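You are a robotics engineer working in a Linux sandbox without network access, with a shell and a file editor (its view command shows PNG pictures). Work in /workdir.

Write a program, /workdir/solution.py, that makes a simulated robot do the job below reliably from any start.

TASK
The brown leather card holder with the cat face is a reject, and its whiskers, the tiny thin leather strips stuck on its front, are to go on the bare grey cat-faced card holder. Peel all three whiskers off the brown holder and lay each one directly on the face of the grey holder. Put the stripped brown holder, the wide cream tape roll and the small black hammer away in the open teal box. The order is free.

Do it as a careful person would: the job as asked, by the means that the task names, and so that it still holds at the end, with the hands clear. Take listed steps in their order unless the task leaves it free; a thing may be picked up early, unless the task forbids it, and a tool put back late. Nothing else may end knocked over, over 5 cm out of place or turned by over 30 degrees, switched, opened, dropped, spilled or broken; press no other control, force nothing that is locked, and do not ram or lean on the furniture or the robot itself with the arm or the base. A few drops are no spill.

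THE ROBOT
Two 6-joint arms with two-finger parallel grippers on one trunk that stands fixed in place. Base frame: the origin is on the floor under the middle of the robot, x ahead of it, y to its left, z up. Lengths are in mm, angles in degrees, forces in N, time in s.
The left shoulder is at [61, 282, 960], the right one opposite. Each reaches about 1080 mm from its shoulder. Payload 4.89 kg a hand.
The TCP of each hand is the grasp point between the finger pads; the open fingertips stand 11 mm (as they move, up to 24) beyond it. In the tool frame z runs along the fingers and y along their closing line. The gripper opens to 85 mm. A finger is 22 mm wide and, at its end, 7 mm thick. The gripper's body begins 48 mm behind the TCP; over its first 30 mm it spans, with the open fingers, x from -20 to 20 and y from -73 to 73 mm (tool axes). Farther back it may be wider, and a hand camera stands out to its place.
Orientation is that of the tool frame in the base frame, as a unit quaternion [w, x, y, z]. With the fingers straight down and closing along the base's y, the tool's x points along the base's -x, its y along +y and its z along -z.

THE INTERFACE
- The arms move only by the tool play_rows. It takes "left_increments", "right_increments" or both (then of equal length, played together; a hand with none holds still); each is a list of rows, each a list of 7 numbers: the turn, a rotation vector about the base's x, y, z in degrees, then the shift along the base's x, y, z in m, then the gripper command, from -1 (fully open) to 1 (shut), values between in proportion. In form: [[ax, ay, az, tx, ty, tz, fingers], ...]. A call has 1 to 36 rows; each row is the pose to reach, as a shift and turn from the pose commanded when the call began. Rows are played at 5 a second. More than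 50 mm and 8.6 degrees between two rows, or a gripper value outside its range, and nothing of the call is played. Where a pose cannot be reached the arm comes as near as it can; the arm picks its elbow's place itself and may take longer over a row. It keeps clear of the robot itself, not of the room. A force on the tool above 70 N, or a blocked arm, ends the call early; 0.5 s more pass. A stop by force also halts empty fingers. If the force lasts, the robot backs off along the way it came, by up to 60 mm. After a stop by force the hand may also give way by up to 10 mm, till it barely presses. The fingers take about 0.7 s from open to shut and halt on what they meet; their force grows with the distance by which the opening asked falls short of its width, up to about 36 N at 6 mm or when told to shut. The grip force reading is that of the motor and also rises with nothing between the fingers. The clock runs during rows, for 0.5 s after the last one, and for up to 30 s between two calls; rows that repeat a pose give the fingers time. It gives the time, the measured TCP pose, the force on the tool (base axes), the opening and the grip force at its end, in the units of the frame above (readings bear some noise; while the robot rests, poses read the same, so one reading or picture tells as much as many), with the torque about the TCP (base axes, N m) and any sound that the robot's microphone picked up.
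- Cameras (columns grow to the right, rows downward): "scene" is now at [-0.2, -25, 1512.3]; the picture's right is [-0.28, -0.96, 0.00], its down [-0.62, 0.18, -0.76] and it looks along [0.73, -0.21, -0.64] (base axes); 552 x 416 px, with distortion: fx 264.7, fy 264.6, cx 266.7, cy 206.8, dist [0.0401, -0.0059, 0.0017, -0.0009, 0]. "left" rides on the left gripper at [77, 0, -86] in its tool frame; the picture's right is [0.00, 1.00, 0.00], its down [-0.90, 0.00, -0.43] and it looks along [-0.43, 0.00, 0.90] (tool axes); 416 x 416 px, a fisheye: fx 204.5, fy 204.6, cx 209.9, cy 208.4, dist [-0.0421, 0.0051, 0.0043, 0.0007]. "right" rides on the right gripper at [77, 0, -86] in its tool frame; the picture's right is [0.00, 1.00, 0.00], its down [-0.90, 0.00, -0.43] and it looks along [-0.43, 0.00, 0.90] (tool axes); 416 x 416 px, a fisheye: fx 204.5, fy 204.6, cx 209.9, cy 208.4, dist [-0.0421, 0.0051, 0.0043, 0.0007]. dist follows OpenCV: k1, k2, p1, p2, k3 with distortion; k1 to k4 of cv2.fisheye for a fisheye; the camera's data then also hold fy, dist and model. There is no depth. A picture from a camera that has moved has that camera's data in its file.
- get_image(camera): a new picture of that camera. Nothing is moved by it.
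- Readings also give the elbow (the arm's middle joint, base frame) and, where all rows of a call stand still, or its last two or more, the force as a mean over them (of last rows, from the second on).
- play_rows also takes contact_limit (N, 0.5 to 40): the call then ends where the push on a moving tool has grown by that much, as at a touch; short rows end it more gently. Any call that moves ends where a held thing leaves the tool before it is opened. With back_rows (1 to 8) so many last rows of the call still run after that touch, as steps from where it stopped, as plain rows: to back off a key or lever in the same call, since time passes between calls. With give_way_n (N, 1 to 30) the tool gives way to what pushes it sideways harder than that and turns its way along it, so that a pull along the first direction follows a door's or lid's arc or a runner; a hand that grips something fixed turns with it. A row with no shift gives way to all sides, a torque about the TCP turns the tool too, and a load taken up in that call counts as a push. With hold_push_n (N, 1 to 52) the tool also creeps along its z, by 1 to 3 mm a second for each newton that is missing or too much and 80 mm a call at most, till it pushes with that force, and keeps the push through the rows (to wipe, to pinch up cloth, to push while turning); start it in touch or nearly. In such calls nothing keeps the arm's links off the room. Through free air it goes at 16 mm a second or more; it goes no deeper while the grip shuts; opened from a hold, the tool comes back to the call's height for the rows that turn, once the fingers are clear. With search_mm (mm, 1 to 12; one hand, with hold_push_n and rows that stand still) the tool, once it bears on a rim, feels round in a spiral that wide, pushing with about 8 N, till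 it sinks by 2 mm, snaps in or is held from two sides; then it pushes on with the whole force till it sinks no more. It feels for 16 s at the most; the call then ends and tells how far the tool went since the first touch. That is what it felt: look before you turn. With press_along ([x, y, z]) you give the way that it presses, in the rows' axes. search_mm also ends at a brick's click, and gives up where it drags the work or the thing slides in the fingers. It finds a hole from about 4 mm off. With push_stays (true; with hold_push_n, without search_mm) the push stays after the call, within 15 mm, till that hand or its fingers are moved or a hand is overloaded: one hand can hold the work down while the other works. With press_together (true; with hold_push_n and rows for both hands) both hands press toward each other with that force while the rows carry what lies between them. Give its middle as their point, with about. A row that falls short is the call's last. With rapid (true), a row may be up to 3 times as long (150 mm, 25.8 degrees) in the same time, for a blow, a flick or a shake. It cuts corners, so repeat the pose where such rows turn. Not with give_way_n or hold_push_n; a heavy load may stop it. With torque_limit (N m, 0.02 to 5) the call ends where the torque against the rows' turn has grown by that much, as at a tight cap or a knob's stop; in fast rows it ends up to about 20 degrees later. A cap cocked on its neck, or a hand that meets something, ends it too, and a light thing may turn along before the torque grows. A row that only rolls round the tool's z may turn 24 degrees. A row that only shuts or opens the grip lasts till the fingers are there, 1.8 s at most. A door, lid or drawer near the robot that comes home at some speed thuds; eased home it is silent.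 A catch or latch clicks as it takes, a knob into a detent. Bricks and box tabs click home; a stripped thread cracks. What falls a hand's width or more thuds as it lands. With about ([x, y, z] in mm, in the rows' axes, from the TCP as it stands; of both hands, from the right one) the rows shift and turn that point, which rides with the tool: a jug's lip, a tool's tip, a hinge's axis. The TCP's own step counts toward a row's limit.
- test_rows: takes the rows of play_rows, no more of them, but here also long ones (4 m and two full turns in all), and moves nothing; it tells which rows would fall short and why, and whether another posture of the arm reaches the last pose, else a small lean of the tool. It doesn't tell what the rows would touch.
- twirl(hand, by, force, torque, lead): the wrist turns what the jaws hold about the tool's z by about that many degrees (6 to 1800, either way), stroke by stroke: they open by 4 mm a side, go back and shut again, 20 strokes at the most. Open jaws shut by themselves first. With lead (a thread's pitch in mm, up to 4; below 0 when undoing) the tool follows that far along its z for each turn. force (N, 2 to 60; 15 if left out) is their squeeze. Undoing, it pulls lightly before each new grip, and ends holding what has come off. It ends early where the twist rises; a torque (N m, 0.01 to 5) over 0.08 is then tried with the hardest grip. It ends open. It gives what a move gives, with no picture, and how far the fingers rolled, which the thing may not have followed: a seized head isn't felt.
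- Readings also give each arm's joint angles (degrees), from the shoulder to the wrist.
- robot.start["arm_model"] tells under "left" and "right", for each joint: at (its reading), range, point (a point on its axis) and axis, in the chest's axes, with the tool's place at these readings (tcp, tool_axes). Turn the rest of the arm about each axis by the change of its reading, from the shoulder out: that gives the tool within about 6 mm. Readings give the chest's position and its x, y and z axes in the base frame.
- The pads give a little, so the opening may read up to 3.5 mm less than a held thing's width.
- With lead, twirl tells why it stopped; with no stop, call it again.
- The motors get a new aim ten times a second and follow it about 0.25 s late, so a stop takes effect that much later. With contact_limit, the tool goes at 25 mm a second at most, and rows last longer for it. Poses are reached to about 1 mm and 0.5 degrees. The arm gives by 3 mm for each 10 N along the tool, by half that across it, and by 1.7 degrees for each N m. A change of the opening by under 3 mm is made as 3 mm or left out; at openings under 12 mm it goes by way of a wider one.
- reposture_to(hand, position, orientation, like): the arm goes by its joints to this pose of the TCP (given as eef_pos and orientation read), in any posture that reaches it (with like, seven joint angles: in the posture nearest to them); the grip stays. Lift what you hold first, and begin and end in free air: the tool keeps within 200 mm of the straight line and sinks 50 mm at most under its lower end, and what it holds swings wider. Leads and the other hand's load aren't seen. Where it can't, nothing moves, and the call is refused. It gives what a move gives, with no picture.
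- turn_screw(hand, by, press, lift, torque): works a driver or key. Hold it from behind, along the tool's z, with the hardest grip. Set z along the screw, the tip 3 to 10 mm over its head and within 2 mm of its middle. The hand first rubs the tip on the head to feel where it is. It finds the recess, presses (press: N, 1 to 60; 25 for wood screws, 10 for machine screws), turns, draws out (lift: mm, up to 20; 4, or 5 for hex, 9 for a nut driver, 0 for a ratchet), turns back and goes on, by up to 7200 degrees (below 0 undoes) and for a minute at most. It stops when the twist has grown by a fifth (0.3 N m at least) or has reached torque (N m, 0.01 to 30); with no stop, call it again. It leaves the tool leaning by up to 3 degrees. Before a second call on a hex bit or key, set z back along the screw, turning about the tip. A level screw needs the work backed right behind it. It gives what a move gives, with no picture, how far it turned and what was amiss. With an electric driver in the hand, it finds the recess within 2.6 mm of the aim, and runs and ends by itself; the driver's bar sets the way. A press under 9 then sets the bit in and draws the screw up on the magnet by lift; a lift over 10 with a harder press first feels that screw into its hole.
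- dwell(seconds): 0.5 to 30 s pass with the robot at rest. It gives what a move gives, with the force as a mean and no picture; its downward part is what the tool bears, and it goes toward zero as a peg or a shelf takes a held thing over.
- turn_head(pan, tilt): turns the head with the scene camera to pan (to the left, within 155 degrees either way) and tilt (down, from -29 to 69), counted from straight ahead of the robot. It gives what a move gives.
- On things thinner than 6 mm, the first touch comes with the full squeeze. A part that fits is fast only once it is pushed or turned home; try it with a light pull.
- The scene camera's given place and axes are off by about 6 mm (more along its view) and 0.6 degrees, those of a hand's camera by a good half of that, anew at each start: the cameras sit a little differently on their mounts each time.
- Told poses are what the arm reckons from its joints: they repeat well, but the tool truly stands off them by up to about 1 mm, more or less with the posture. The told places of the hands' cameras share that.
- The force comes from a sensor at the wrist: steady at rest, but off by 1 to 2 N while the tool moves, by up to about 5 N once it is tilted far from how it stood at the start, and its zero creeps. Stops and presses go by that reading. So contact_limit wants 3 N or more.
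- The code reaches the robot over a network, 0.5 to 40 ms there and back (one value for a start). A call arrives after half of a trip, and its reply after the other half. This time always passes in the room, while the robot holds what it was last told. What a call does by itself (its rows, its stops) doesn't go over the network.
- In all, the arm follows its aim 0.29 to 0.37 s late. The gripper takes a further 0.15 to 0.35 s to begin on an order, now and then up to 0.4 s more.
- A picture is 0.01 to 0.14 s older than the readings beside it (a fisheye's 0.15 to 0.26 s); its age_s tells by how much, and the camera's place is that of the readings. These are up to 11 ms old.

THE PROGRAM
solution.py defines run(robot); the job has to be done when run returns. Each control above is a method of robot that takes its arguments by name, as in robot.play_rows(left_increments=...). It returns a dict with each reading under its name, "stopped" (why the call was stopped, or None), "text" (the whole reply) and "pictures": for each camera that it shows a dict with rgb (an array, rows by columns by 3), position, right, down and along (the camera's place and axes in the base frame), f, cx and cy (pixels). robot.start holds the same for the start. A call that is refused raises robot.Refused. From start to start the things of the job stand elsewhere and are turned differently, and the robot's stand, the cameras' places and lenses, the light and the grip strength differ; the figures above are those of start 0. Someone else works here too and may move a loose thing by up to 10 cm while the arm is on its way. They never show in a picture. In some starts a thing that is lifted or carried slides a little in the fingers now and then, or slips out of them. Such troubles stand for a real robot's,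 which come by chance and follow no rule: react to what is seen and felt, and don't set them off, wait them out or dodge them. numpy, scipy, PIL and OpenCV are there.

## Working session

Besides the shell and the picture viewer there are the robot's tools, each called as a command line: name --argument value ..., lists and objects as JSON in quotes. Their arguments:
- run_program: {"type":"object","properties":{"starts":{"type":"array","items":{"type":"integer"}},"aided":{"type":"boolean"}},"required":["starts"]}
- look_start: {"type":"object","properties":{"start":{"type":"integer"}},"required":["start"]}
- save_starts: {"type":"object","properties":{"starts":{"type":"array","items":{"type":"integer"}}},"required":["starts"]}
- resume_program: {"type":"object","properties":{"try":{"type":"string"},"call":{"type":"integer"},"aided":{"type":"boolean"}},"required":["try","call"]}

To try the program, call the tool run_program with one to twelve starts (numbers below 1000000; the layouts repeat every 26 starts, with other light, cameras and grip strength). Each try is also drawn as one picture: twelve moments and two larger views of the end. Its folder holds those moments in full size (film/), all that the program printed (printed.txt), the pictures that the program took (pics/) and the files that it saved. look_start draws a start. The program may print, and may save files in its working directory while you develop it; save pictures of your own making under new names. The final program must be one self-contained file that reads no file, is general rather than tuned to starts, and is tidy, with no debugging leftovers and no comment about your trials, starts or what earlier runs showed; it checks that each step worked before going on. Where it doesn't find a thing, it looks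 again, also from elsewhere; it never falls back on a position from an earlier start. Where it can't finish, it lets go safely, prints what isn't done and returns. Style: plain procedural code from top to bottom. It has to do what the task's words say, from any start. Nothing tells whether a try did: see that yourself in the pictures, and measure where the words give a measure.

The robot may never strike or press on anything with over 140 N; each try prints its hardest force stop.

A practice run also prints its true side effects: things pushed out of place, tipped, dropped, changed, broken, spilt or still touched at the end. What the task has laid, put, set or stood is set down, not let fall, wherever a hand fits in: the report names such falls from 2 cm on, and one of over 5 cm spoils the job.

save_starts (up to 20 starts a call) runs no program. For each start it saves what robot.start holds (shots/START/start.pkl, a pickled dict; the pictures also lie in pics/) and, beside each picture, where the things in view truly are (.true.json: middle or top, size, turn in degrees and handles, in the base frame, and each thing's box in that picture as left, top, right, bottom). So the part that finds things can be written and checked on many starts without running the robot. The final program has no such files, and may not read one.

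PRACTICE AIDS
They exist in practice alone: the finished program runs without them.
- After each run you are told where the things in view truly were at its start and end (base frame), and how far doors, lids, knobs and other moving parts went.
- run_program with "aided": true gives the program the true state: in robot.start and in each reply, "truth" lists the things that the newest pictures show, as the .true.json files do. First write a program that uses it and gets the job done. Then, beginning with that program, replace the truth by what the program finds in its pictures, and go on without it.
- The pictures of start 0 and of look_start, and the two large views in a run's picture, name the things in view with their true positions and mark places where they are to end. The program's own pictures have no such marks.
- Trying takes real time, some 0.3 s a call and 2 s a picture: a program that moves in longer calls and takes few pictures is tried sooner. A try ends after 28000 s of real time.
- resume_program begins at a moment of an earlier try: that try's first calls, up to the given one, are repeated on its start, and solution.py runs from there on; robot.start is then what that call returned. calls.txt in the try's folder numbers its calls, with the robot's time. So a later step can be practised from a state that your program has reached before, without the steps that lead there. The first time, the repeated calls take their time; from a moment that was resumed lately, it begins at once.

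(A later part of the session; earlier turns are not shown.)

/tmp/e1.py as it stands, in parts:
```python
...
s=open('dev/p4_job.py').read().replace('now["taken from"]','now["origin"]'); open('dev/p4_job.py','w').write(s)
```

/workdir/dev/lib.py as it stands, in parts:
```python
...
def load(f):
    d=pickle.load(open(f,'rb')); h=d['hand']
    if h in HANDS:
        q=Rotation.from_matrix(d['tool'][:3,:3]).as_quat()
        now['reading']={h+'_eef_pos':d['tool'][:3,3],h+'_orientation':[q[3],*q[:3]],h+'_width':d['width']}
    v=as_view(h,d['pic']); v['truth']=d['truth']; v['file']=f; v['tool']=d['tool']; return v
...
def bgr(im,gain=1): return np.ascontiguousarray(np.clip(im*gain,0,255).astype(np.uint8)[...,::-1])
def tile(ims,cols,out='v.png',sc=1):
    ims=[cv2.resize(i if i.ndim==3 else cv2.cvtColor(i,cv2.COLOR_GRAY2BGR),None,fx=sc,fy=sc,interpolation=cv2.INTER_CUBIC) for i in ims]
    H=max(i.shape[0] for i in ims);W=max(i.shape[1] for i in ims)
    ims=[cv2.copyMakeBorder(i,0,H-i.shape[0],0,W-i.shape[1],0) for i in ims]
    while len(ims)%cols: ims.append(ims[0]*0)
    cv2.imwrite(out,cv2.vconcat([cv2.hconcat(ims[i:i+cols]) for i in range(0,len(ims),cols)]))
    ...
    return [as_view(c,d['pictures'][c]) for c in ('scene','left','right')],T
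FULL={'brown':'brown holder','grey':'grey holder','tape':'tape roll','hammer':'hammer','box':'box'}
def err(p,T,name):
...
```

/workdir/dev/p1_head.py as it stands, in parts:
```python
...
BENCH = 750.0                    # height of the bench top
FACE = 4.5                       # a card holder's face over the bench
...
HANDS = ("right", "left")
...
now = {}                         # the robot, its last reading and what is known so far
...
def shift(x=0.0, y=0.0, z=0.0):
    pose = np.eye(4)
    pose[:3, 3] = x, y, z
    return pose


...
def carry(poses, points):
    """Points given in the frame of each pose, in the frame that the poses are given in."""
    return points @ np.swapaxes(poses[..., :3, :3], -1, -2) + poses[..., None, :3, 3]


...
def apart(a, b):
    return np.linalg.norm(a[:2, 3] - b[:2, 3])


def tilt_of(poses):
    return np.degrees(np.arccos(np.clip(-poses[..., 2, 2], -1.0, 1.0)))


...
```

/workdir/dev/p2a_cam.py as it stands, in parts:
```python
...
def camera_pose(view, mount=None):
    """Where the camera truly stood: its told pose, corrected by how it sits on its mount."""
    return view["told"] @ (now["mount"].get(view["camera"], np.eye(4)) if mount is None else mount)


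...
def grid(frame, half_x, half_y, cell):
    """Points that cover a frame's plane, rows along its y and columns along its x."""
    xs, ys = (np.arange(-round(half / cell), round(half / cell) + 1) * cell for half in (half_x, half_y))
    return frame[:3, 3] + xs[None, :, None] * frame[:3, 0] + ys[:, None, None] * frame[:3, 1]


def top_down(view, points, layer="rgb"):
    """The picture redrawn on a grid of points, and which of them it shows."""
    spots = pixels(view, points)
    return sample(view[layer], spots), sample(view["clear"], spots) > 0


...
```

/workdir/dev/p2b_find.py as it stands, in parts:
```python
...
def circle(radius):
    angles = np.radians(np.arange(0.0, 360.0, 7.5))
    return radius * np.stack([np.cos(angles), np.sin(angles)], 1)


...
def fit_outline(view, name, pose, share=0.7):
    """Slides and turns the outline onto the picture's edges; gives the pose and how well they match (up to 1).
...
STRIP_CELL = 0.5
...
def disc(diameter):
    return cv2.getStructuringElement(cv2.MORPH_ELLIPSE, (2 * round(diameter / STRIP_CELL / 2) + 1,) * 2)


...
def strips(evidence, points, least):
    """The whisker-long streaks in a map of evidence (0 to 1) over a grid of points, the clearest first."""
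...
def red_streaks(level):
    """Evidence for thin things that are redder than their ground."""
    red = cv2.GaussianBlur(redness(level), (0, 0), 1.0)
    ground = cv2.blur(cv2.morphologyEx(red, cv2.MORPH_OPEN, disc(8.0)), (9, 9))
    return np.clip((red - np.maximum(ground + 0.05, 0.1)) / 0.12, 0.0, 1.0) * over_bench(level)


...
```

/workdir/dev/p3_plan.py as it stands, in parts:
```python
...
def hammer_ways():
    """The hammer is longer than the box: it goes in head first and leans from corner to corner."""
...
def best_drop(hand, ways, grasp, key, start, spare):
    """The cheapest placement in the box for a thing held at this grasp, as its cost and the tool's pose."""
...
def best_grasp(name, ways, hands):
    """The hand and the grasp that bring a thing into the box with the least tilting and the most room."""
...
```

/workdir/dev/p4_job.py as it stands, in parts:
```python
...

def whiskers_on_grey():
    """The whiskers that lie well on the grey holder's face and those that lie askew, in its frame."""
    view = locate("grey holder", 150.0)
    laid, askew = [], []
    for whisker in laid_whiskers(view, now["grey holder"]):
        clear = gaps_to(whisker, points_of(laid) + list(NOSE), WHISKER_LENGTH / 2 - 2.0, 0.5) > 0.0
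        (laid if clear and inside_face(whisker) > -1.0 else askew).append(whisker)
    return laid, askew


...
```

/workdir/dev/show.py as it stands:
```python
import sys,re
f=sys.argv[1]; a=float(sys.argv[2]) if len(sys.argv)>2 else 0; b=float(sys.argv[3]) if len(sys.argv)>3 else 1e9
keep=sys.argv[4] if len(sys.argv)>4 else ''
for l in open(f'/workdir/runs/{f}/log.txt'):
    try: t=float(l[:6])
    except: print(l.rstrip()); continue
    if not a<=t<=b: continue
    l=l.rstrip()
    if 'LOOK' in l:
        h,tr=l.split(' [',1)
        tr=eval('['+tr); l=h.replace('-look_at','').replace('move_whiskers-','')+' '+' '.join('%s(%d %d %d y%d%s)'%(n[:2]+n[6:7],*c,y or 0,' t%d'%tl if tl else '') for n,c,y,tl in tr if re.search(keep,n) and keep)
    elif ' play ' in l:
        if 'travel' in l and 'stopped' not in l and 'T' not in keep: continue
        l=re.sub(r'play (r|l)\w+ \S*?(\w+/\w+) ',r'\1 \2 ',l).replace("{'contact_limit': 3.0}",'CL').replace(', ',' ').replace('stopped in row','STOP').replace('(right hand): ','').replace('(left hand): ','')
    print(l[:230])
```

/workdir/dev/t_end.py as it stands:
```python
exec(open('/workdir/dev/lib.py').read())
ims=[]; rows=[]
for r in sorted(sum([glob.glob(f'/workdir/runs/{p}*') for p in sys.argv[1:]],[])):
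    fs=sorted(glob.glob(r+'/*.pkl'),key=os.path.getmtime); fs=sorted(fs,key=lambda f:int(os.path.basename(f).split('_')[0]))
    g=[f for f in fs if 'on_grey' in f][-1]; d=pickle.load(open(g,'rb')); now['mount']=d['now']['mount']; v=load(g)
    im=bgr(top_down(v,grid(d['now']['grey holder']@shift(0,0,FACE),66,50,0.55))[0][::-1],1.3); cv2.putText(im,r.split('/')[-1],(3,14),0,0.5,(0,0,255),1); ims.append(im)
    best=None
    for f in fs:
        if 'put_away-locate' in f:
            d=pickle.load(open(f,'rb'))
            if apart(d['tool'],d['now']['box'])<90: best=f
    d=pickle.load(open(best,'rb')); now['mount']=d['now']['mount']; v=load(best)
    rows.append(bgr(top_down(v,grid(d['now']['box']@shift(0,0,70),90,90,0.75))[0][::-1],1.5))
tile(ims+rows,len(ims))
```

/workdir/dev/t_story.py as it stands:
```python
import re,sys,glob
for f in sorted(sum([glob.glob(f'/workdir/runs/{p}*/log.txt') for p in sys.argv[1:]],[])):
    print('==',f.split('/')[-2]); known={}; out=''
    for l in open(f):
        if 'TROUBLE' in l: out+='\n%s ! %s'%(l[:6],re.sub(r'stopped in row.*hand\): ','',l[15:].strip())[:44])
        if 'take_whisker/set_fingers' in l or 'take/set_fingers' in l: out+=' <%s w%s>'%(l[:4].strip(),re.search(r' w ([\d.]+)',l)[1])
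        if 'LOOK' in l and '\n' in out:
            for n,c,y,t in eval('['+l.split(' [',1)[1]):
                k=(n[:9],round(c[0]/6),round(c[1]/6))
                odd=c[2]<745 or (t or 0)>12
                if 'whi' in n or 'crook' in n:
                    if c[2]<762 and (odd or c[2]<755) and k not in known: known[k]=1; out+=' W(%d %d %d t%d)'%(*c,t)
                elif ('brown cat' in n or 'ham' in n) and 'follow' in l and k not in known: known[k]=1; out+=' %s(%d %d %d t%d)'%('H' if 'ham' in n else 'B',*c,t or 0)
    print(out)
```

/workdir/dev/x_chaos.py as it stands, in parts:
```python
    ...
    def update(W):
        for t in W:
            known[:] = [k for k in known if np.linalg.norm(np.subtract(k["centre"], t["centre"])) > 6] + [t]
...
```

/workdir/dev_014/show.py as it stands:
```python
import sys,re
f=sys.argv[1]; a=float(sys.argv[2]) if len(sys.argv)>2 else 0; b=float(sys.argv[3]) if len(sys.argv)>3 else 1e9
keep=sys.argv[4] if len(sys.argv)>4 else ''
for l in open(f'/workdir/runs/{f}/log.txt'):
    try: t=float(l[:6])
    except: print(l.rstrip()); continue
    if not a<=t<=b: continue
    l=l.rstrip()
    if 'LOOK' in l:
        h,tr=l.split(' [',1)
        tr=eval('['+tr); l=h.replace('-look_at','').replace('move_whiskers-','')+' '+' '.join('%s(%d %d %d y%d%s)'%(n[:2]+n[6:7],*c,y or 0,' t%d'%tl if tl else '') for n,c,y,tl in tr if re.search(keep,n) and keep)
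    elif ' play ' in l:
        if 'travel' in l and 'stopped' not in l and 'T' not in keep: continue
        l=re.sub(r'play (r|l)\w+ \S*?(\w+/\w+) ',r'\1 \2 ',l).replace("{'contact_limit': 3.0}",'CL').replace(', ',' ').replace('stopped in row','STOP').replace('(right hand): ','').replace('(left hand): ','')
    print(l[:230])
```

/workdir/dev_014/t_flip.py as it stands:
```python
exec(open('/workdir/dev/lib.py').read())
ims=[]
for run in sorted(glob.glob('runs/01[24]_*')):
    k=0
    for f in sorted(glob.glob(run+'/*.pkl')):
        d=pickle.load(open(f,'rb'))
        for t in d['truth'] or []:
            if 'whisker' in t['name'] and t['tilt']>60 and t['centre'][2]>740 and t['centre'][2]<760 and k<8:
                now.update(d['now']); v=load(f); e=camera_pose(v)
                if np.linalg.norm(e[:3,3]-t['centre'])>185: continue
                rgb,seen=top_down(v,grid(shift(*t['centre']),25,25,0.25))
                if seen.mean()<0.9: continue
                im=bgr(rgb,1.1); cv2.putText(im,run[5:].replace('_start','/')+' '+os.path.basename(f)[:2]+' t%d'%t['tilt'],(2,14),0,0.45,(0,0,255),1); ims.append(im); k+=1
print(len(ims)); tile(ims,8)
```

run_program --starts '[32,33,34,35,36,37]'

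```text
start 32: the program ran to its end; ended at 257 s after 127 calls; force stops 0; side effects: none; picture: runs/027_start32/film.png
truly, at the start (base frame, mm): cat card holder middle [756.0, -119.0, 753.0], turned -59.0 degrees; brown cat holder middle [645.0, 8.0, 753.0], turned -45.0 degrees; double-sided tape roll middle [809.0, 37.0, 762.0], turned -45.0 degrees; small hammer middle [986.0, -358.0, 758.0], turned -120.0 degrees; leather offcut middle [493.0, 174.0, 751.0], turned -45.0 degrees; leather offcut middle [534.0, 132.0, 752.0], turned -45.0 degrees; leather offcut middle [518.0, 130.0, 752.0], turned -45.0 degrees; leather offcut middle [522.0, 114.0, 752.0], turned -45.0 degrees; leather offcut middle [481.0, 138.0, 751.0], turned -45.0 degrees; tape liner scrap middle [461.0, 155.0, 752.0], turned -45.0 degrees; leather offcut middle [498.0, 117.0, 750.0], turned -45.0 degrees; thread wisp middle [459.0, 145.0, 750.0], turned -45.0 degrees; folded leather liner sheet middle [720.0, 272.0, 759.0], its own corners [[481.0, 298.0, 758.0], [483.0, 294.0, 757.0], [699.0, 510.0, 757.0], [697.0, 513.0, 759.0]], 52% lying open; folded faux leather middle [732.0, 267.0, 758.0], its own corners [[600.0, 187.0, 761.0], [482.0, 293.0, 754.0], [699.0, 510.0, 755.0], [697.0, 513.0, 761.0]], 59% lying open; faux leather sheet middle [730.0, 271.0, 753.0], its own corners [[498.0, 302.0, 753.0], [757.0, 30.0, 753.0], [964.0, 245.0, 753.0], [702.0, 507.0, 753.0]], 100% lying open; faux leather sheet middle [731.0, 270.0, 751.0], its own corners [[498.0, 303.0, 751.0], [757.0, 26.0, 751.0], [966.0, 244.0, 751.0], [702.0, 507.0, 751.0]], 100% lying open
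truly, at the end (base frame, mm): cat card holder middle [756.0, -120.0, 753.0], turned -59.0 degrees; brown cat holder middle [915.0, -86.0, 757.0], turned -137.0 degrees; double-sided tape roll middle [893.0, -84.0, 770.0], turned 102.0 degrees; small hammer middle [918.0, -83.0, 816.0], turned -1.0 degrees
truly, parts that move: table drawer slides from 0 (shut) to 280 (open) mm: 0 at the start, 0 to 0 on the way, 0 at the end; rivet press lever turns from 0 (shut) to 55 (open) degrees: -0 at the start, -0 to -0 on the way, -0 at the end; rivet press ram slides from 0 (shut) to 26 (open) mm: -0 at the start, -0 to -0 on the way, -0 at the end
end 257 s

start 33: the program ran to its end; ended at 255 s after 125 calls; force stops 0; side effects: none; picture: runs/027_start33/film.png
truly, at the start (base frame, mm): cat card holder middle [720.0, -155.0, 753.0], turned -59.0 degrees; brown cat holder middle [609.0, -27.0, 753.0], turned -45.0 degrees; double-sided tape roll middle [773.0, 1.0, 762.0], turned -45.0 degrees; small hammer middle [876.0, -359.0, 758.0], turned -94.0 degrees; leather offcut middle [498.0, 97.0, 752.0], turned -45.0 degrees; leather offcut middle [483.0, 95.0, 752.0], turned -45.0 degrees; leather offcut middle [487.0, 79.0, 752.0], turned -45.0 degrees; leather offcut middle [457.0, 138.0, 751.0], turned -45.0 degrees; leather offcut middle [463.0, 82.0, 750.0], turned -45.0 degrees; leather offcut middle [445.0, 103.0, 751.0], turned -45.0 degrees; tape liner scrap middle [425.0, 119.0, 752.0], turned -45.0 degrees; thread wisp middle [424.0, 110.0, 750.0], turned -45.0 degrees; leather offcut middle [424.0, 130.0, 751.0], turned -45.0 degrees; folded leather liner sheet middle [684.0, 237.0, 759.0], its own corners [[446.0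, 262.0, 758.0], [448.0, 259.0, 757.0], [664.0, 475.0, 757.0], [661.0, 477.0, 759.0]], 52% lying open; folded faux leather middle [697.0, 232.0, 758.0], its own corners [[565.0, 151.0, 761.0], [447.0, 258.0, 754.0], [664.0, 475.0, 755.0], [661.0, 477.0, 761.0]], 59% lying open; faux leather sheet middle [695.0, 236.0, 753.0], its own corners [[462.0, 267.0, 753.0], [722.0, -5.0, 753.0], [928.0, 210.0, 753.0], [667.0, 472.0, 753.0]], 100% lying open
truly, at the end (base frame, mm): cat card holder middle [721.0, -156.0, 753.0], turned -59.0 degrees; brown cat holder middle [874.0, -114.0, 757.0], turned -47.0 degrees; double-sided tape roll middle [858.0, -126.0, 768.0], turned -70.0 degrees; small hammer middle [877.0, -125.0, 805.0], turned -93.0 degrees
truly, parts that move: table drawer slides from 0 (shut) to 280 (open) mm: 0 at the start, 0 to 0 on the way, 0 at the end
end 255 s

start 34: the program ran to its end; ended at 265 s after 127 calls; force stops 0; side effects: none; picture: runs/027_start34/film.png
truly, at the start (base frame, mm): cat card holder middle [650.0, -84.0, 753.0], turned -59.0 degrees; brown cat holder middle [538.0, 44.0, 753.0], turned -45.0 degrees; double-sided tape roll middle [703.0, 72.0, 762.0], turned -45.0 degrees; small hammer middle [823.0, -309.0, 758.0], turned -135.0 degrees; leather offcut middle [428.0, 168.0, 752.0], turned -45.0 degrees; leather offcut middle [431.0, 178.0, 751.0], turned -45.0 degrees; leather offcut middle [416.0, 150.0, 752.0], turned -45.0 degrees; leather offcut middle [412.0, 166.0, 752.0], turned -45.0 degrees; folded leather liner sheet middle [613.0, 307.0, 759.0], its own corners [[375.0, 333.0, 758.0], [377.0, 330.0, 757.0], [593.0, 546.0, 757.0], [590.0, 548.0, 759.0]], 52% lying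 open; leather offcut middle [392.0, 152.0, 750.0], turned -45.0 degrees; folded faux leather middle [626.0, 303.0, 758.0], its own corners [[494.0, 222.0, 761.0], [376.0, 328.0, 754.0], [593.0, 546.0, 755.0], [590.0, 548.0, 761.0]], 59% lying open; leather offcut middle [386.0, 209.0, 751.0], turned -45.0 degrees; leather offcut middle [375.0, 174.0, 751.0], turned -45.0 degrees; faux leather sheet middle [624.0, 307.0, 753.0], its own corners [[391.0, 338.0, 753.0], [651.0, 65.0, 753.0], [857.0, 281.0, 753.0], [596.0, 543.0, 753.0]], 100% lying open; leather sliver middle [378.0, 117.0, 750.0], turned -45.0 degrees; faux leather sheet middle [625.0, 305.0, 751.0], its own corners [[392.0, 338.0, 751.0], [651.0, 61.0, 751.0], [859.0, 279.0, 751.0], [596.0, 543.0, 751.0]], 100% lying open
truly, at the end (base frame, mm): cat card holder middle [650.0, -84.0, 753.0], turned -59.0 degrees; brown cat holder middle [804.0, -46.0, 757.0], turned -46.0 degrees; double-sided tape roll middle [781.0, -51.0, 769.0], turned -78.0 degrees; small hammer middle [798.0, -51.0, 800.0], turned 179.0 degrees; folded leather liner sheet middle [613.0, 307.0, 758.0], its own corners [[375.0, 333.0, 758.0], [377.0, 330.0, 757.0], [593.0, 546.0, 757.0], [590.0, 548.0, 759.0]], 52% lying open; folded faux leather middle [626.0, 303.0, 758.0], its own corners [[494.0, 222.0, 761.0], [376.0, 328.0, 754.0], [593.0, 546.0, 755.0], [590.0, 548.0, 761.0]], 59% lying open
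truly, parts that move: table drawer slides from 0 (shut) to 280 (open) mm: 0 at the start, 0 to 0 on the way, 0 at the end
end 264 s

start 35: the program ran to its end; ended at 263 s after 127 calls; force stops 0; side effects: none; picture: runs/027_start35/film.png
truly, at the start (base frame, mm): cat card holder middle [650.0, -84.0, 753.0], turned -59.0 degrees; brown cat holder middle [538.0, 43.0, 753.0], turned -45.0 degrees; double-sided tape roll middle [703.0, 72.0, 762.0], turned -45.0 degrees; small hammer middle [819.0, -269.0, 758.0], turned -147.0 degrees; leather offcut middle [428.0, 167.0, 752.0], turned -45.0 degrees; leather offcut middle [416.0, 150.0, 752.0], turned -45.0 degrees; leather offcut middle [412.0, 166.0, 752.0], turned -45.0 degrees; leather offcut middle [392.0, 152.0, 750.0], turned -45.0 degrees; folded leather liner sheet middle [614.0, 307.0, 759.0], its own corners [[375.0, 333.0, 758.0], [377.0, 330.0, 757.0], [593.0, 545.0, 757.0], [591.0, 548.0, 759.0]], 52% lying open; folded faux leather middle [626.0, 302.0, 758.0], its own corners [[494.0, 222.0, 761.0], [376.0, 328.0, 754.0], [593.0, 545.0, 755.0], [590.0, 548.0, 761.0]], 59% lying open; leather offcut middle [386.0, 209.0, 751.0], turned -45.0 degrees; leather offcut middle [375.0, 174.0, 751.0], turned -45.0 degrees; faux leather sheet middle [624.0, 307.0, 753.0], its own corners [[391.0, 338.0, 753.0], [651.0, 65.0, 753.0], [858.0, 281.0, 753.0], [596.0, 542.0, 753.0]], 100% lying open; faux leather sheet middle [625.0, 305.0, 751.0], its own corners [[392.0, 338.0, 751.0], [651.0, 61.0, 751.0], [859.0, 279.0, 751.0], [596.0, 542.0, 751.0]], 100% lying open; thread wisp middle [353.0, 181.0, 750.0], turned -45.0 degrees; tape liner scrap middle [355.0, 190.0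, 752.0], turned -45.0 degrees
truly, at the end (base frame, mm): cat card holder middle [650.0, -84.0, 753.0], turned -59.0 degrees; brown cat holder middle [804.0, -41.0, 757.0], turned -45.0 degrees; double-sided tape roll middle [778.0, -47.0, 770.0], turned -75.0 degrees; small hammer middle [795.0, -46.0, 799.0], turned -180.0 degrees; folded leather liner sheet middle [614.0, 307.0, 758.0], its own corners [[375.0, 333.0, 758.0], [377.0, 330.0, 757.0], [593.0, 545.0, 757.0], [591.0, 548.0, 759.0]], 52% lying open; folded faux leather middle [626.0, 302.0, 758.0], its own corners [[494.0, 222.0, 761.0], [376.0, 328.0, 754.0], [593.0, 545.0, 755.0], [590.0, 548.0, 761.0]], 59% lying open
truly, parts that move: table drawer slides from 0 (shut) to 280 (open) mm: 0 at the start, 0 to 0 on the way, 0 at the end
end 263 s

start 36: the program ran to its end; ended at 306 s after 154 calls; force stops 0; side effects: none; picture: runs/027_start36/film.png
truly, at the start (base frame, mm): cat card holder middle [650.0, 58.0, 753.0], turned -59.0 degrees; brown cat holder middle [538.0, 185.0, 753.0], turned -45.0 degrees; double-sided tape roll middle [702.0, 214.0, 762.0], turned -45.0 degrees; small hammer middle [802.0, -140.0, 758.0], turned -144.0 degrees; folded leather liner sheet middle [613.0, 449.0, 759.0], its own corners [[375.0, 475.0, 758.0], [377.0, 471.0, 757.0], [593.0, 687.0, 757.0], [590.0, 690.0, 759.0]], 52% lying open; folded faux leather middle [626.0, 444.0, 758.0], its own corners [[494.0, 364.0, 761.0], [376.0, 470.0, 754.0], [593.0, 687.0, 755.0], [590.0, 690.0, 761.0]], 59% lying open; faux leather sheet middle [624.0, 448.0, 753.0], its own corners [[391.0, 479.0, 753.0], [651.0, 207.0, 753.0], [857.0, 423.0, 753.0], [596.0, 684.0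, 753.0]], 100% lying open; faux leather sheet middle [624.0, 447.0, 751.0], its own corners [[392.0, 480.0, 751.0], [651.0, 203.0, 751.0], [859.0, 421.0, 751.0], [596.0, 684.0, 751.0]], 100% lying open; leather offcut middle [431.0, 320.0, 751.0], turned -45.0 degrees; leather offcut middle [428.0, 309.0, 752.0], turned -45.0 degrees; leather offcut middle [412.0, 307.0, 752.0], turned -45.0 degrees; leather offcut middle [416.0, 291.0, 752.0], turned -45.0 degrees; leather offcut middle [386.0, 351.0, 751.0], turned -45.0 degrees; leather offcut middle [392.0, 294.0, 750.0], turned -45.0 degrees; leather offcut middle [375.0, 315.0, 751.0], turned -45.0 degrees; thread wisp middle [353.0, 322.0, 750.0], turned -45.0 degrees
truly, at the end (base frame, mm): cat card holder middle [650.0, 55.0, 753.0], turned -59.0 degrees; brown cat holder middle [810.0, 101.0, 757.0], turned -46.0 degrees; gift box top [802.0, 95.0, 754.0], turned -45.0 degrees; double-sided tape roll middle [778.0, 93.0, 767.0], turned -69.0 degrees; small hammer middle [793.0, 96.0, 801.0], turned -180.0 degrees; folded leather liner sheet middle [613.0, 449.0, 758.0], its own corners [[375.0, 475.0, 758.0], [377.0, 471.0, 757.0], [593.0, 687.0, 757.0], [590.0, 690.0, 759.0]], 52% lying open; folded faux leather middle [626.0, 444.0, 758.0], its own corners [[494.0, 364.0, 761.0], [376.0, 470.0, 754.0], [593.0, 687.0, 755.0], [590.0, 690.0, 761.0]], 59% lying open; faux leather sheet middle [624.0, 448.0, 753.0], its own corners [[391.0, 479.0, 753.0], [651.0, 207.0, 753.0], [857.0, 423.0, 753.0], [596.0, 684.0, 753.0]], 100% lying open; faux leather sheet middle [624.0, 447.0, 751.0], its own corners [[392.0, 480.0, 751.0], [651.0, 203.0, 751.0], [859.0, 421.0, 751.0], [596.0, 684.0, 751.0]], 100%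 lying open; leather offcut middle [386.0, 351.0, 751.0], turned -45.0 degrees
truly, parts that move: table drawer slides from 0 (shut) to 280 (open) mm: 0 at the start, 0 to 0 on the way, 0 at the end
Trying again: stopped in row 9 (left hand): the held thing left the tool; the commanded pose is now the measured one
end 306 s

start 37: the program ran to its end; ended at 297 s after 148 calls; force stops 0; side effects: none; picture: runs/027_start37/film.png
truly, at the start (base frame, mm): cat card holder middle [756.0, -49.0, 753.0], turned -59.0 degrees; brown cat holder middle [645.0, 79.0, 753.0], turned -45.0 degrees; double-sided tape roll middle [809.0, 108.0, 762.0], turned -45.0 degrees; small hammer middle [963.0, -214.0, 758.0], turned -68.0 degrees; leather offcut middle [518.0, 201.0, 752.0], turned -45.0 degrees; leather offcut middle [534.0, 203.0, 752.0], turned -45.0 degrees; leather offcut middle [522.0, 185.0, 752.0], turned -45.0 degrees; leather offcut middle [498.0, 188.0, 750.0], turned -45.0 degrees; leather offcut middle [481.0, 209.0, 751.0], turned -45.0 degrees; leather offcut middle [493.0, 244.0, 751.0], turned -45.0 degrees; tape liner scrap middle [461.0, 225.0, 752.0], turned -45.0 degrees; thread wisp middle [459.0, 216.0, 750.0], turned -45.0 degrees; folded leather liner sheet middle [720.0, 343.0, 759.0], its own corners [[481.0, 368.0, 758.0], [483.0, 365.0, 757.0], [699.0, 581.0, 757.0], [697.0, 583.0, 759.0]], 52% lying open; folded faux leather middle [732.0, 338.0, 758.0], its own corners [[600.0, 258.0, 761.0], [482.0, 364.0, 754.0], [699.0, 581.0, 755.0], [697.0, 583.0, 761.0]], 59% lying open; faux leather sheet middle [730.0, 342.0, 753.0], its own corners [[498.0, 373.0, 753.0], [757.0, 101.0, 753.0], [964.0, 316.0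, 753.0], [702.0, 578.0, 753.0]], 100% lying open; faux leather sheet middle [731.0, 341.0, 751.0], its own corners [[498.0, 374.0, 751.0], [757.0, 97.0, 751.0], [966.0, 314.0, 751.0], [702.0, 578.0, 751.0]], 100% lying open
truly, at the end (base frame, mm): crooked brown whisker middle [757.0, -78.0, 756.0], turned -29.0 degrees; cat card holder middle [756.0, -49.0, 753.0], turned -59.0 degrees; brown whisker middle [745.0, -23.0, 756.0], turned -59.0 degrees; brown cat holder middle [909.0, -17.0, 757.0], turned -135.0 degrees; gift box top [909.0, -11.0, 754.0], turned -45.0 degrees; double-sided tape roll middle [910.0, -11.0, 769.0], turned -78.0 degrees; small hammer middle [919.0, -11.0, 812.0], turned 0.0 degrees
truly, parts that move: table drawer slides from 0 (shut) to 280 (open) mm: 0 at the start, 0 to 0 on the way, 0 at the end
end 297 s
```

```bash
cd /workdir; python3 dev/t_story.py 027 | cut -c1-260; python3 dev/t_end.py 027
```

```text
== 027_start32
 <68 w25.9> <92 w25.9> <119 w25.9> <150 w58.9> <186 w6.8> <230 w11.9>
== 027_start33
 <66 w26.0> <92 w26.0> <119 w26.0> <152 w58.8> <190 w6.7> <230 w12.0>
== 027_start34
 <71 w26.0> <98 w26.0> <124 w26.0> <157 w58.9> <196 w6.9> <238 w12.0>
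== 027_start35
 <70 w26.0> <96 w26.0> <121 w26.0> <156 w58.8> <194 w6.8> <237 w12.0>
== 027_start36
 <64 w25.9> <89 w25.9> <113 w25.9> <172 w58.9>
 174.8 ! the held thing left the tool; the commanded  <201 w58.9> <233 w6.4> <272 w15.2>
== 027_start37
 <66 w26.0> <92 w26.0> <117 w26.0> <149 w58.7> <216 w6.8> <265 w14.7>
```

View /workdir/v.png

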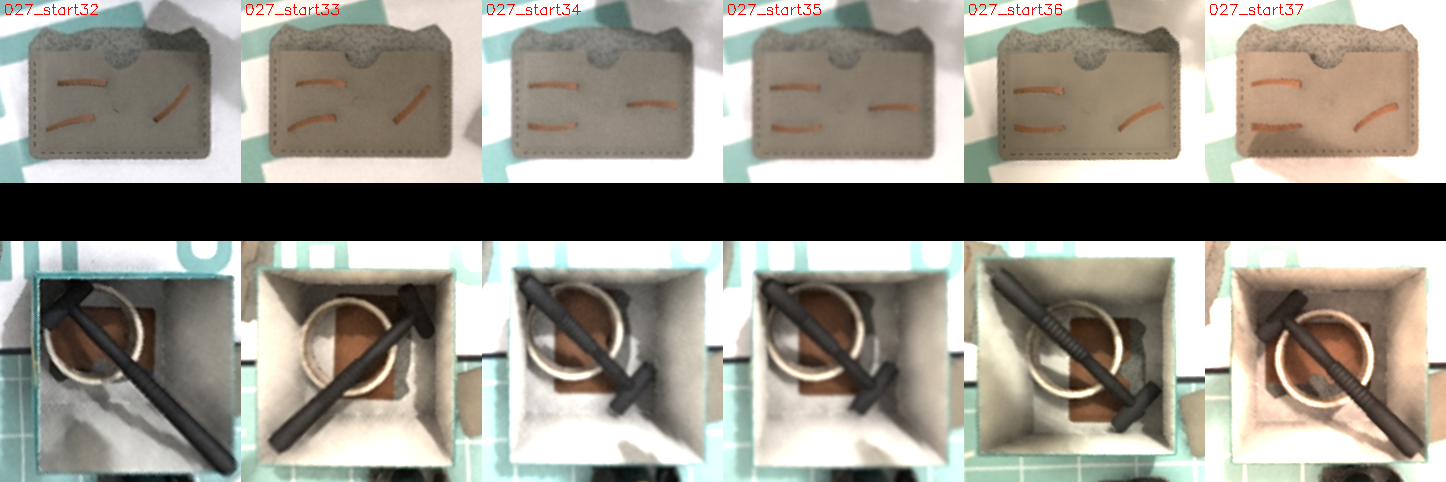

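```bash
cd /workdir; cat > dev/t_corner.py <<'EOF'
exec(open('/workdir/dev/lib.py').read())
L=pickle.load(open('/workdir/dev/layouts.pk','rb'))
clutter=lambda p:0.0
for k in sorted(L)[int(sys.argv[1])::2]:
    if 'box' not in L[k]: L[k]['box']=L[k]['brown']@np.linalg.inv(L[7]['brown'])@L[7]['box']
    if 'hammer' not in L[k]: continue
    now.update({FULL[n]:p for n,p in L[k].items()}); now.update(views=[0],failed=[],hand='right',stowed=[]); now['free place']=now['brown holder']
    out='%2d box(%d %d)'%(k,*now['box'][:2,3]); w=hammer_ways(); P=w['places']; n=len(P)//4
    for c in range(4):
        w['places']=P[c*n:(c+1)*n]; head=now['box']@P[c*n][0]@shift(-72); d=head[:2,3]-now['box'][:2,3]
        try:
            h,g,key=best_grasp('hammer',w,HANDS); cost,dr=best_drop(h,w,g,key,now['hammer']@g,6.0); gc=[x[1] for x in w['grasps'] if x[0] is g][0]
            sl=np.degrees(np.arcsin((dr@np.linalg.inv(g))[2,0]))
            out+=' | %4.0f %s %3.0f t%2.0f/%2.0f s%2.0f'%(np.degrees(np.arctan2(d[1],d[0])),h[0],cost+gc,tilt_of(g),tilt_of(dr),sl)
        except Trouble: out+=' | %4.0f none            '%np.degrees(np.arctan2(d[1],d[0]))
    print(out,flush=True)
EOF
export OMP_NUM_THREADS=1; (timeout 560 python3 dev/t_corner.py 0 & timeout 560 python3 dev/t_corner.py 1; wait) | sort -n
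```

```text
 0 box(873 23) | -176 r 129 t30/10 s40 |  -86 r 135 t 0/40 s40 |    4 r 167 t40/15 s40 |   94 r 153 t30/19 s40
 1 box(802 -117) | -176 r 119 t30/10 s40 |  -86 r 126 t30/10 s40 |    4 r 118 t30/10 s40 |   94 r 113 t30/10 s40
 2 box(838 -82) | -176 r 131 t30/10 s40 |  -86 r 124 t30/10 s40 |    4 r 109 t40/ 0 s40 |   94 r 112 t30/10 s40
 3 box(485 -550) |  139 r 134 t30/10 s40 | -131 r 113 t30/10 s40 |  -41 r 105 t30/10 s40 |   49 r 122 t30/10 s40
 4 box(873 -47) | -176 r 124 t30/10 s40 |  -86 r 132 t30/10 s40 |    4 r 140 t40/ 0 s40 |   94 r 140 t41/ 9 s40
 5 box(909 -11) | -176 r 141 t20/20 s40 |  -86 r 128 t 0/45 s45 |    4 r 177 t40/15 s40 |   94 r 172 t30/19 s40
 6 box(909 -82) | -176 r 126 t30/10 s40 |  -86 r 139 t20/25 s45 |    4 r 164 t41/ 9 s40 |   94 r 140 t41/ 9 s40
 7 box(873 -117) | -176 r 121 t30/10 s40 |  -86 r 128 t30/10 s40 |    4 r 120 t40/ 0 s40 |   94 r 115 t40/ 0 s40
 8 box(802 -47) | -176 r 128 t30/10 s40 |  -86 r 128 t30/10 s40 |    4 r 111 t40/ 5 s45 |   94 r 111 t30/10 s40
 9 box(802 -46) | -176 r 131 t30/10 s40 |  -86 r 125 t30/10 s40 |    4 r 108 t40/ 5 s45 |   94 r 111 t30/10 s40
10 box(802 94) | -176 r 130 t30/10 s40 |  -86 r 127 t30/10 s40 |    4 l 115 t40/ 5 s45 |   94 l 119 t40/ 5 s45
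11 box(909 -11) | -176 r 153 t12/46 s45 |  -86 r 188 t16/31 s40 |    4 none             |   94 r 179 t38/24 s45
12 box(838 59) | -176 r 118 t30/10 s40 |  -86 r 131 t20/20 s40 |    4 r 172 t41/ 9 s40 |   94 r 140 t41/ 9 s40
13 box(838 59) | -176 r 194 t12/46 s45 |  -86 r 162 t16/51 s40 |    4 none             |   94 l 240 t31/60 s40
14 box(767 -81) | -176 r 127 t30/10 s40 |  -86 r 128 t30/10 s40 |    4 r 109 t30/10 s40 |   94 r 112 t30/10 s40
15 box(873 -47) | -176 r 120 t30/10 s40 |  -86 r 128 t30/10 s40 |    4 r 144 t40/ 0 s40 |   94 r 140 t41/ 9 s40
16 box(802 94) | -176 r 121 t30/10 s40 |  -86 r 130 t30/10 s40 |    4 r 154 t41/ 9 s40 |   94 r 139 t41/ 9 s40
17 box(802 94) | -176 r 125 t10/30 s40 |  -86 r 134 t10/30 s40 |    4 none             |   94 r 186 t31/32 s45
18 box(838 59) | -176 r 119 t30/10 s40 |  -86 r 132 t20/20 s40 |    4 r 178 t40/15 s40 |   94 r 139 t41/ 9 s40
19 box(838 130) | -176 r 135 t10/30 s40 |  -86 r 138 t 0/40 s40 |    4 l 180 t31/29 s40 |   94 r 168 t40/15 s40
20 box(979 -11) | -176 r 166 t20/40 s60 |  -86 r 198 t20/42 s60 |    4 none             |   94 r 233 t38/39 s52
21 box(767 -11) | -176 r 131 t30/10 s40 |  -86 r 111 t30/10 s40 |    4 r 106 t30/10 s40 |   94 r 125 t30/10 s40
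22 box(908 59) | -176 r 136 t10/30 s40 |  -86 r 170 t23/27 s45 |    4 r 289 t46/32 s45 |   94 r 199 t41/24 s45
23 box(909 -11) | -176 r 133 t10/55 s45 |  -86 r 158 t10/55 s45 |    4 none             |   94 r 242 t26/60 s60
24 box(803 -46) | -176 r 136 t30/10 s40 |  -86 r 120 t30/10 s40 |    4 r 107 t40/ 5 s45 |   94 r 116 t30/10 s40
25 box(838 -11) | -176 r 129 t30/10 s40 |  -86 r 127 t30/10 s40 |    4 r 119 t40/ 0 s40 |   94 r 130 t40/ 0 s40
```

```bash
cd /workdir; python3 dev/show.py 027_start37 158 212 'none' | grep -v " r \| l " | cut -c1-150 | head -50; cat dev/t_flip.py
```

```text
 167.9 LOOK 27_put_away-locate-follow 
 167.9   spot box (908.4 -11.5 750.0 y45) 0.97
 167.9   spot tape roll (713.1 -396.4 750.0 y0) 0.27
 167.9   spot tape roll (411.9 -800.3 750.0 y0) 0.32
 167.9   spot tape roll (1020.1 8.1 750.0 y0) 0.11
 167.9   spot tape roll (811.7 107.3 750.0 y0) 0.61
 167.9   spot tape roll (805.3 107.5 750.0 y0) 0.46
 167.9   spot tape roll (807.8 107.9 750.0 y0) 0.51
 167.9   spot tape roll (807.1 106.6 750.0 y0) 0.45
 171.3 LOOK 28_put_away-locate-follow 
 171.3   spot tape roll (808.6 107.5 750.0 y0) 0.79
 181.0 LOOK 29_put_away-take-use 
 188.2 LOOK 30_put_away-take-use 
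 192.5 LOOK 31_put_away-take-use 
 192.5   calibrate True [-1.8 -0.6 -3.3] [-0.16 -0.29  0.43]
 195.1 LOOK 32_put_away-take-locate-follow 
 195.1   spot box (905.2 -9.3 750.0 y44) 0.68
 195.1   spot box (905.6 -9.2 750.0 y44) 0.68
 200.1 LOOK 33_put_away-take-locate-follow 
 200.1   spot box (906.5 -11.2 750.0 y44) 0.95
 202.0 LOOK 34_put_away-take-locate-follow 
 202.0   spot tape roll (806.6 108.5 750.0 y0) 0.93
 209.6 LOOK 35_put_away-take 
 209.6   still tape roll (806.6 108.5 750.0 y0) (807.9 107.8 750.0 y0) 0.93 True
exec(open('/workdir/dev/lib.py').read())
ims=[]; S=[]; cnt={}
for run in sorted(glob.glob('runs/0[01]*_*')):
    seenk={}
    for f in sorted(glob.glob(run+'/*.pkl')):
        d=pickle.load(open(f,'rb'))
        if 'now' not in d: continue
        for t in d.get('truth') or []:
            if 'whisker' in t['name'] and t.get('tilt',0)>45 and 740<t['centre'][2]<760:
                key=tuple(np.round(np.array(t['centre'][:2])/8))
                if seenk.get(key,0)>=3: continue
                now.update({k:v for k,v in d['now'].items() if k!='load'}); v=load(f); e=camera_pose(v)
                if np.linalg.norm(e[:3,3]-t['centre'])>200: continue
                rgb,seen=top_down(v,grid(shift(*t['centre']),22,22,0.28))
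                if seen.mean()<0.9: continue
                seenk[key]=seenk.get(key,0)+1; S.append((f,t))
                im=bgr(rgb,1.1); cv2.putText(im,run[5:].replace('_start','/')+' '+os.path.basename(f)[:2]+' t%d'%t['tilt'],(2,14),0,0.45,(0,0,255),1); ims.append(im)
print(len(ims)); tile(ims[:54],9); pickle.dump(S,open('/tmp/flip.pk','wb'))
```

```bash
cd /workdir; sed -i "s/runs\/0\[01\]\*_\*/runs\/0[012]*_*/" dev/t_flip.py; timeout 500 python3 dev/t_flip.py
```

```text
21
```

View /workdir/v.png

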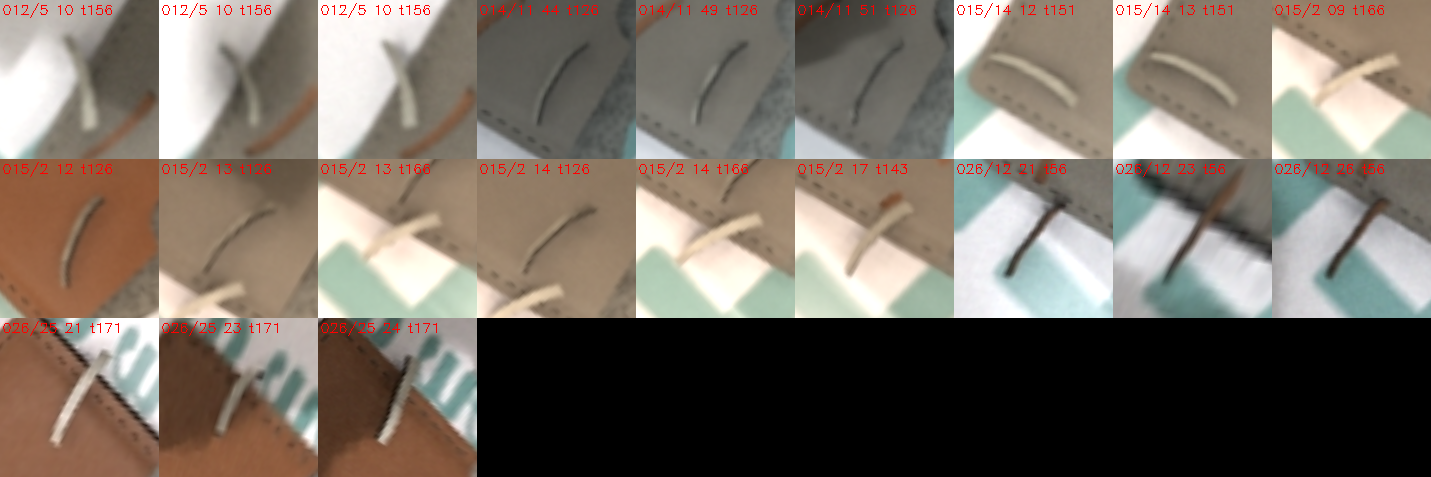

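```bash
cd /workdir; cat > dev/t_laid.py <<'EOF'
exec(open('/workdir/dev/lib.py').read())
cv2.setNumThreads(1)
points = grid(shift(0.0, 0.0, FACE), 66, 54, STRIP_CELL)
if not os.path.exists('/tmp/laid.pk'):
    S=[]
    for f in sorted(glob.glob('runs/01[2-9]_*/*.pkl')+glob.glob('runs/02*/*.pkl')):
        if 'whiskers_on_grey' not in f and not ('015_' in f and 'look' in f): continue
        d=pickle.load(open(f,'rb'))
        if 'now' not in d or 'grey holder' not in d['now']: continue
        now['mount']=d['now']['mount']; v=load(f); p,m=fit_outline(v,'grey holder',d['now']['grey holder'])
        if m<0.8 or camera_pose(v)[2,3]>BENCH+200: continue
        level,seen=top_down(v,carry(p,points),'level'); S.append((f,level.astype(np.float16),seen))
    pickle.dump(S,open('/tmp/laid.pk','wb'))
S=pickle.load(open('/tmp/laid.pk','rb')); print(len(S))
x,y=np.abs(points[...,0]),points[...,1]
plain=(x<44.0)&(y>-30.5)&(y<18.5)&(np.hypot(x,y-21.5)>11.5)
def cue(level):
    lum=cv2.GaussianBlur(level.mean(-1),(0,0),0.7)
    odd=np.maximum(cv2.morphologyEx(lum,cv2.MORPH_TOPHAT,disc(6.0)),cv2.morphologyEx(lum,cv2.MORPH_BLACKHAT,disc(3.0)))
    return np.clip((odd-0.1)/0.1,0,1)*plain
ims=[]; D=[]
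for f,level,seen in S:
    level=level.astype(np.float32); r=red_streaks(level)*seen; a=strips(r,points,0.5); b=strips(np.maximum(r,cue(level)*seen),points,0.5)
    D+=[min(apart(p,q) for q in b) for p in a if b]
    if len(a)!=len(b):
        im=np.exp(level)-6; im=bgr(im*120/np.median(im[plain]))
        for p in b: cv2.circle(im,tuple(((p[:2,3]-points[0,0,:2])*2).astype(int).tolist()),3,(0,255,255),1)
        im=im[::-1].copy(); cv2.putText(im,f[5:].replace('_start','/')[:10]+' %d>%d'%(len(a),len(b)),(2,14),0,0.45,(0,0,255),1); ims.append(im)
print(len(ims),np.percentile(D,[50,90,99,100])); tile(ims[:24],6,sc=0.9)
EOF
timeout 570 python3 dev/t_laid.py
```

```text
356
9 [0.   0.18 0.75 1.22]
```

View /workdir/v.png

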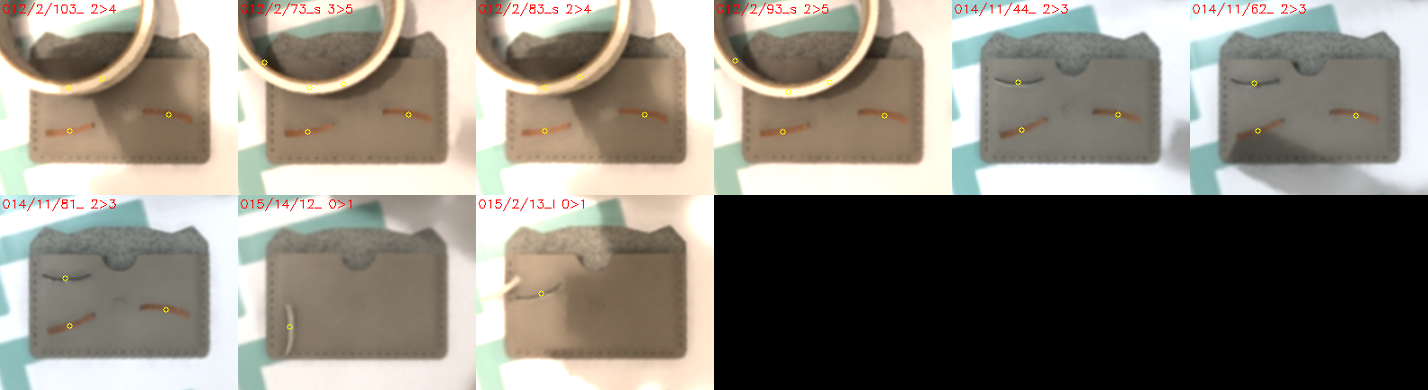

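```bash
cd /workdir; cat > /tmp/a.py <<'EOF'
exec(open('/workdir/dev/lib.py').read())
points = grid(shift(0.0, 0.0, FACE), 66, 54, STRIP_CELL)
S=pickle.load(open('/tmp/laid.pk','rb'))
x,y=np.abs(points[...,0]),points[...,1]
plain=(x<44.0)&(y>-30.5)&(y<18.5)&(np.hypot(x,y-21.5)>11.5)
beyond=(x>51)|(y<-38)
ims=[]
for f,level,seen in [s for s in S if '012_start5/1' in s[0][:18] and len(os.path.basename(s[0]).split('_')[0])==3 or '015_start2/13' in s[0] or '015_start2/09' in s[0]][:4]:
    level=level.astype(np.float32); sm=cv2.GaussianBlur(level,(0,0),0.7); lum=sm.mean(-1)
    th=cv2.morphologyEx(lum,cv2.MORPH_TOPHAT,disc(6.0)); bh=cv2.morphologyEx(lum,cv2.MORPH_BLACKHAT,disc(6.0)); ye=cv2.morphologyEx(sm@np.float32([.5,.5,-1]),cv2.MORPH_TOPHAT,disc(6.0))
    im=np.exp(level)-6; ims+=[bgr(im*100/np.median(im[plain]))[::-1]]+[np.clip(a*700,0,255).astype(np.uint8)[::-1] for a in (th,bh,ye)]; print(f)
tile(ims,4,sc=1)
EOF
python3 /tmp/a.py
```

```text
runs/012_start5/100_s-whiskers_on_grey-locate-follow-look_at.pkl
runs/012_start5/110_s-whiskers_on_grey-locate-follow-look_at.pkl
runs/012_start5/120_s-whiskers_on_grey-locate-follow-look_at.pkl
runs/015_start2/09_look_at.pkl
```

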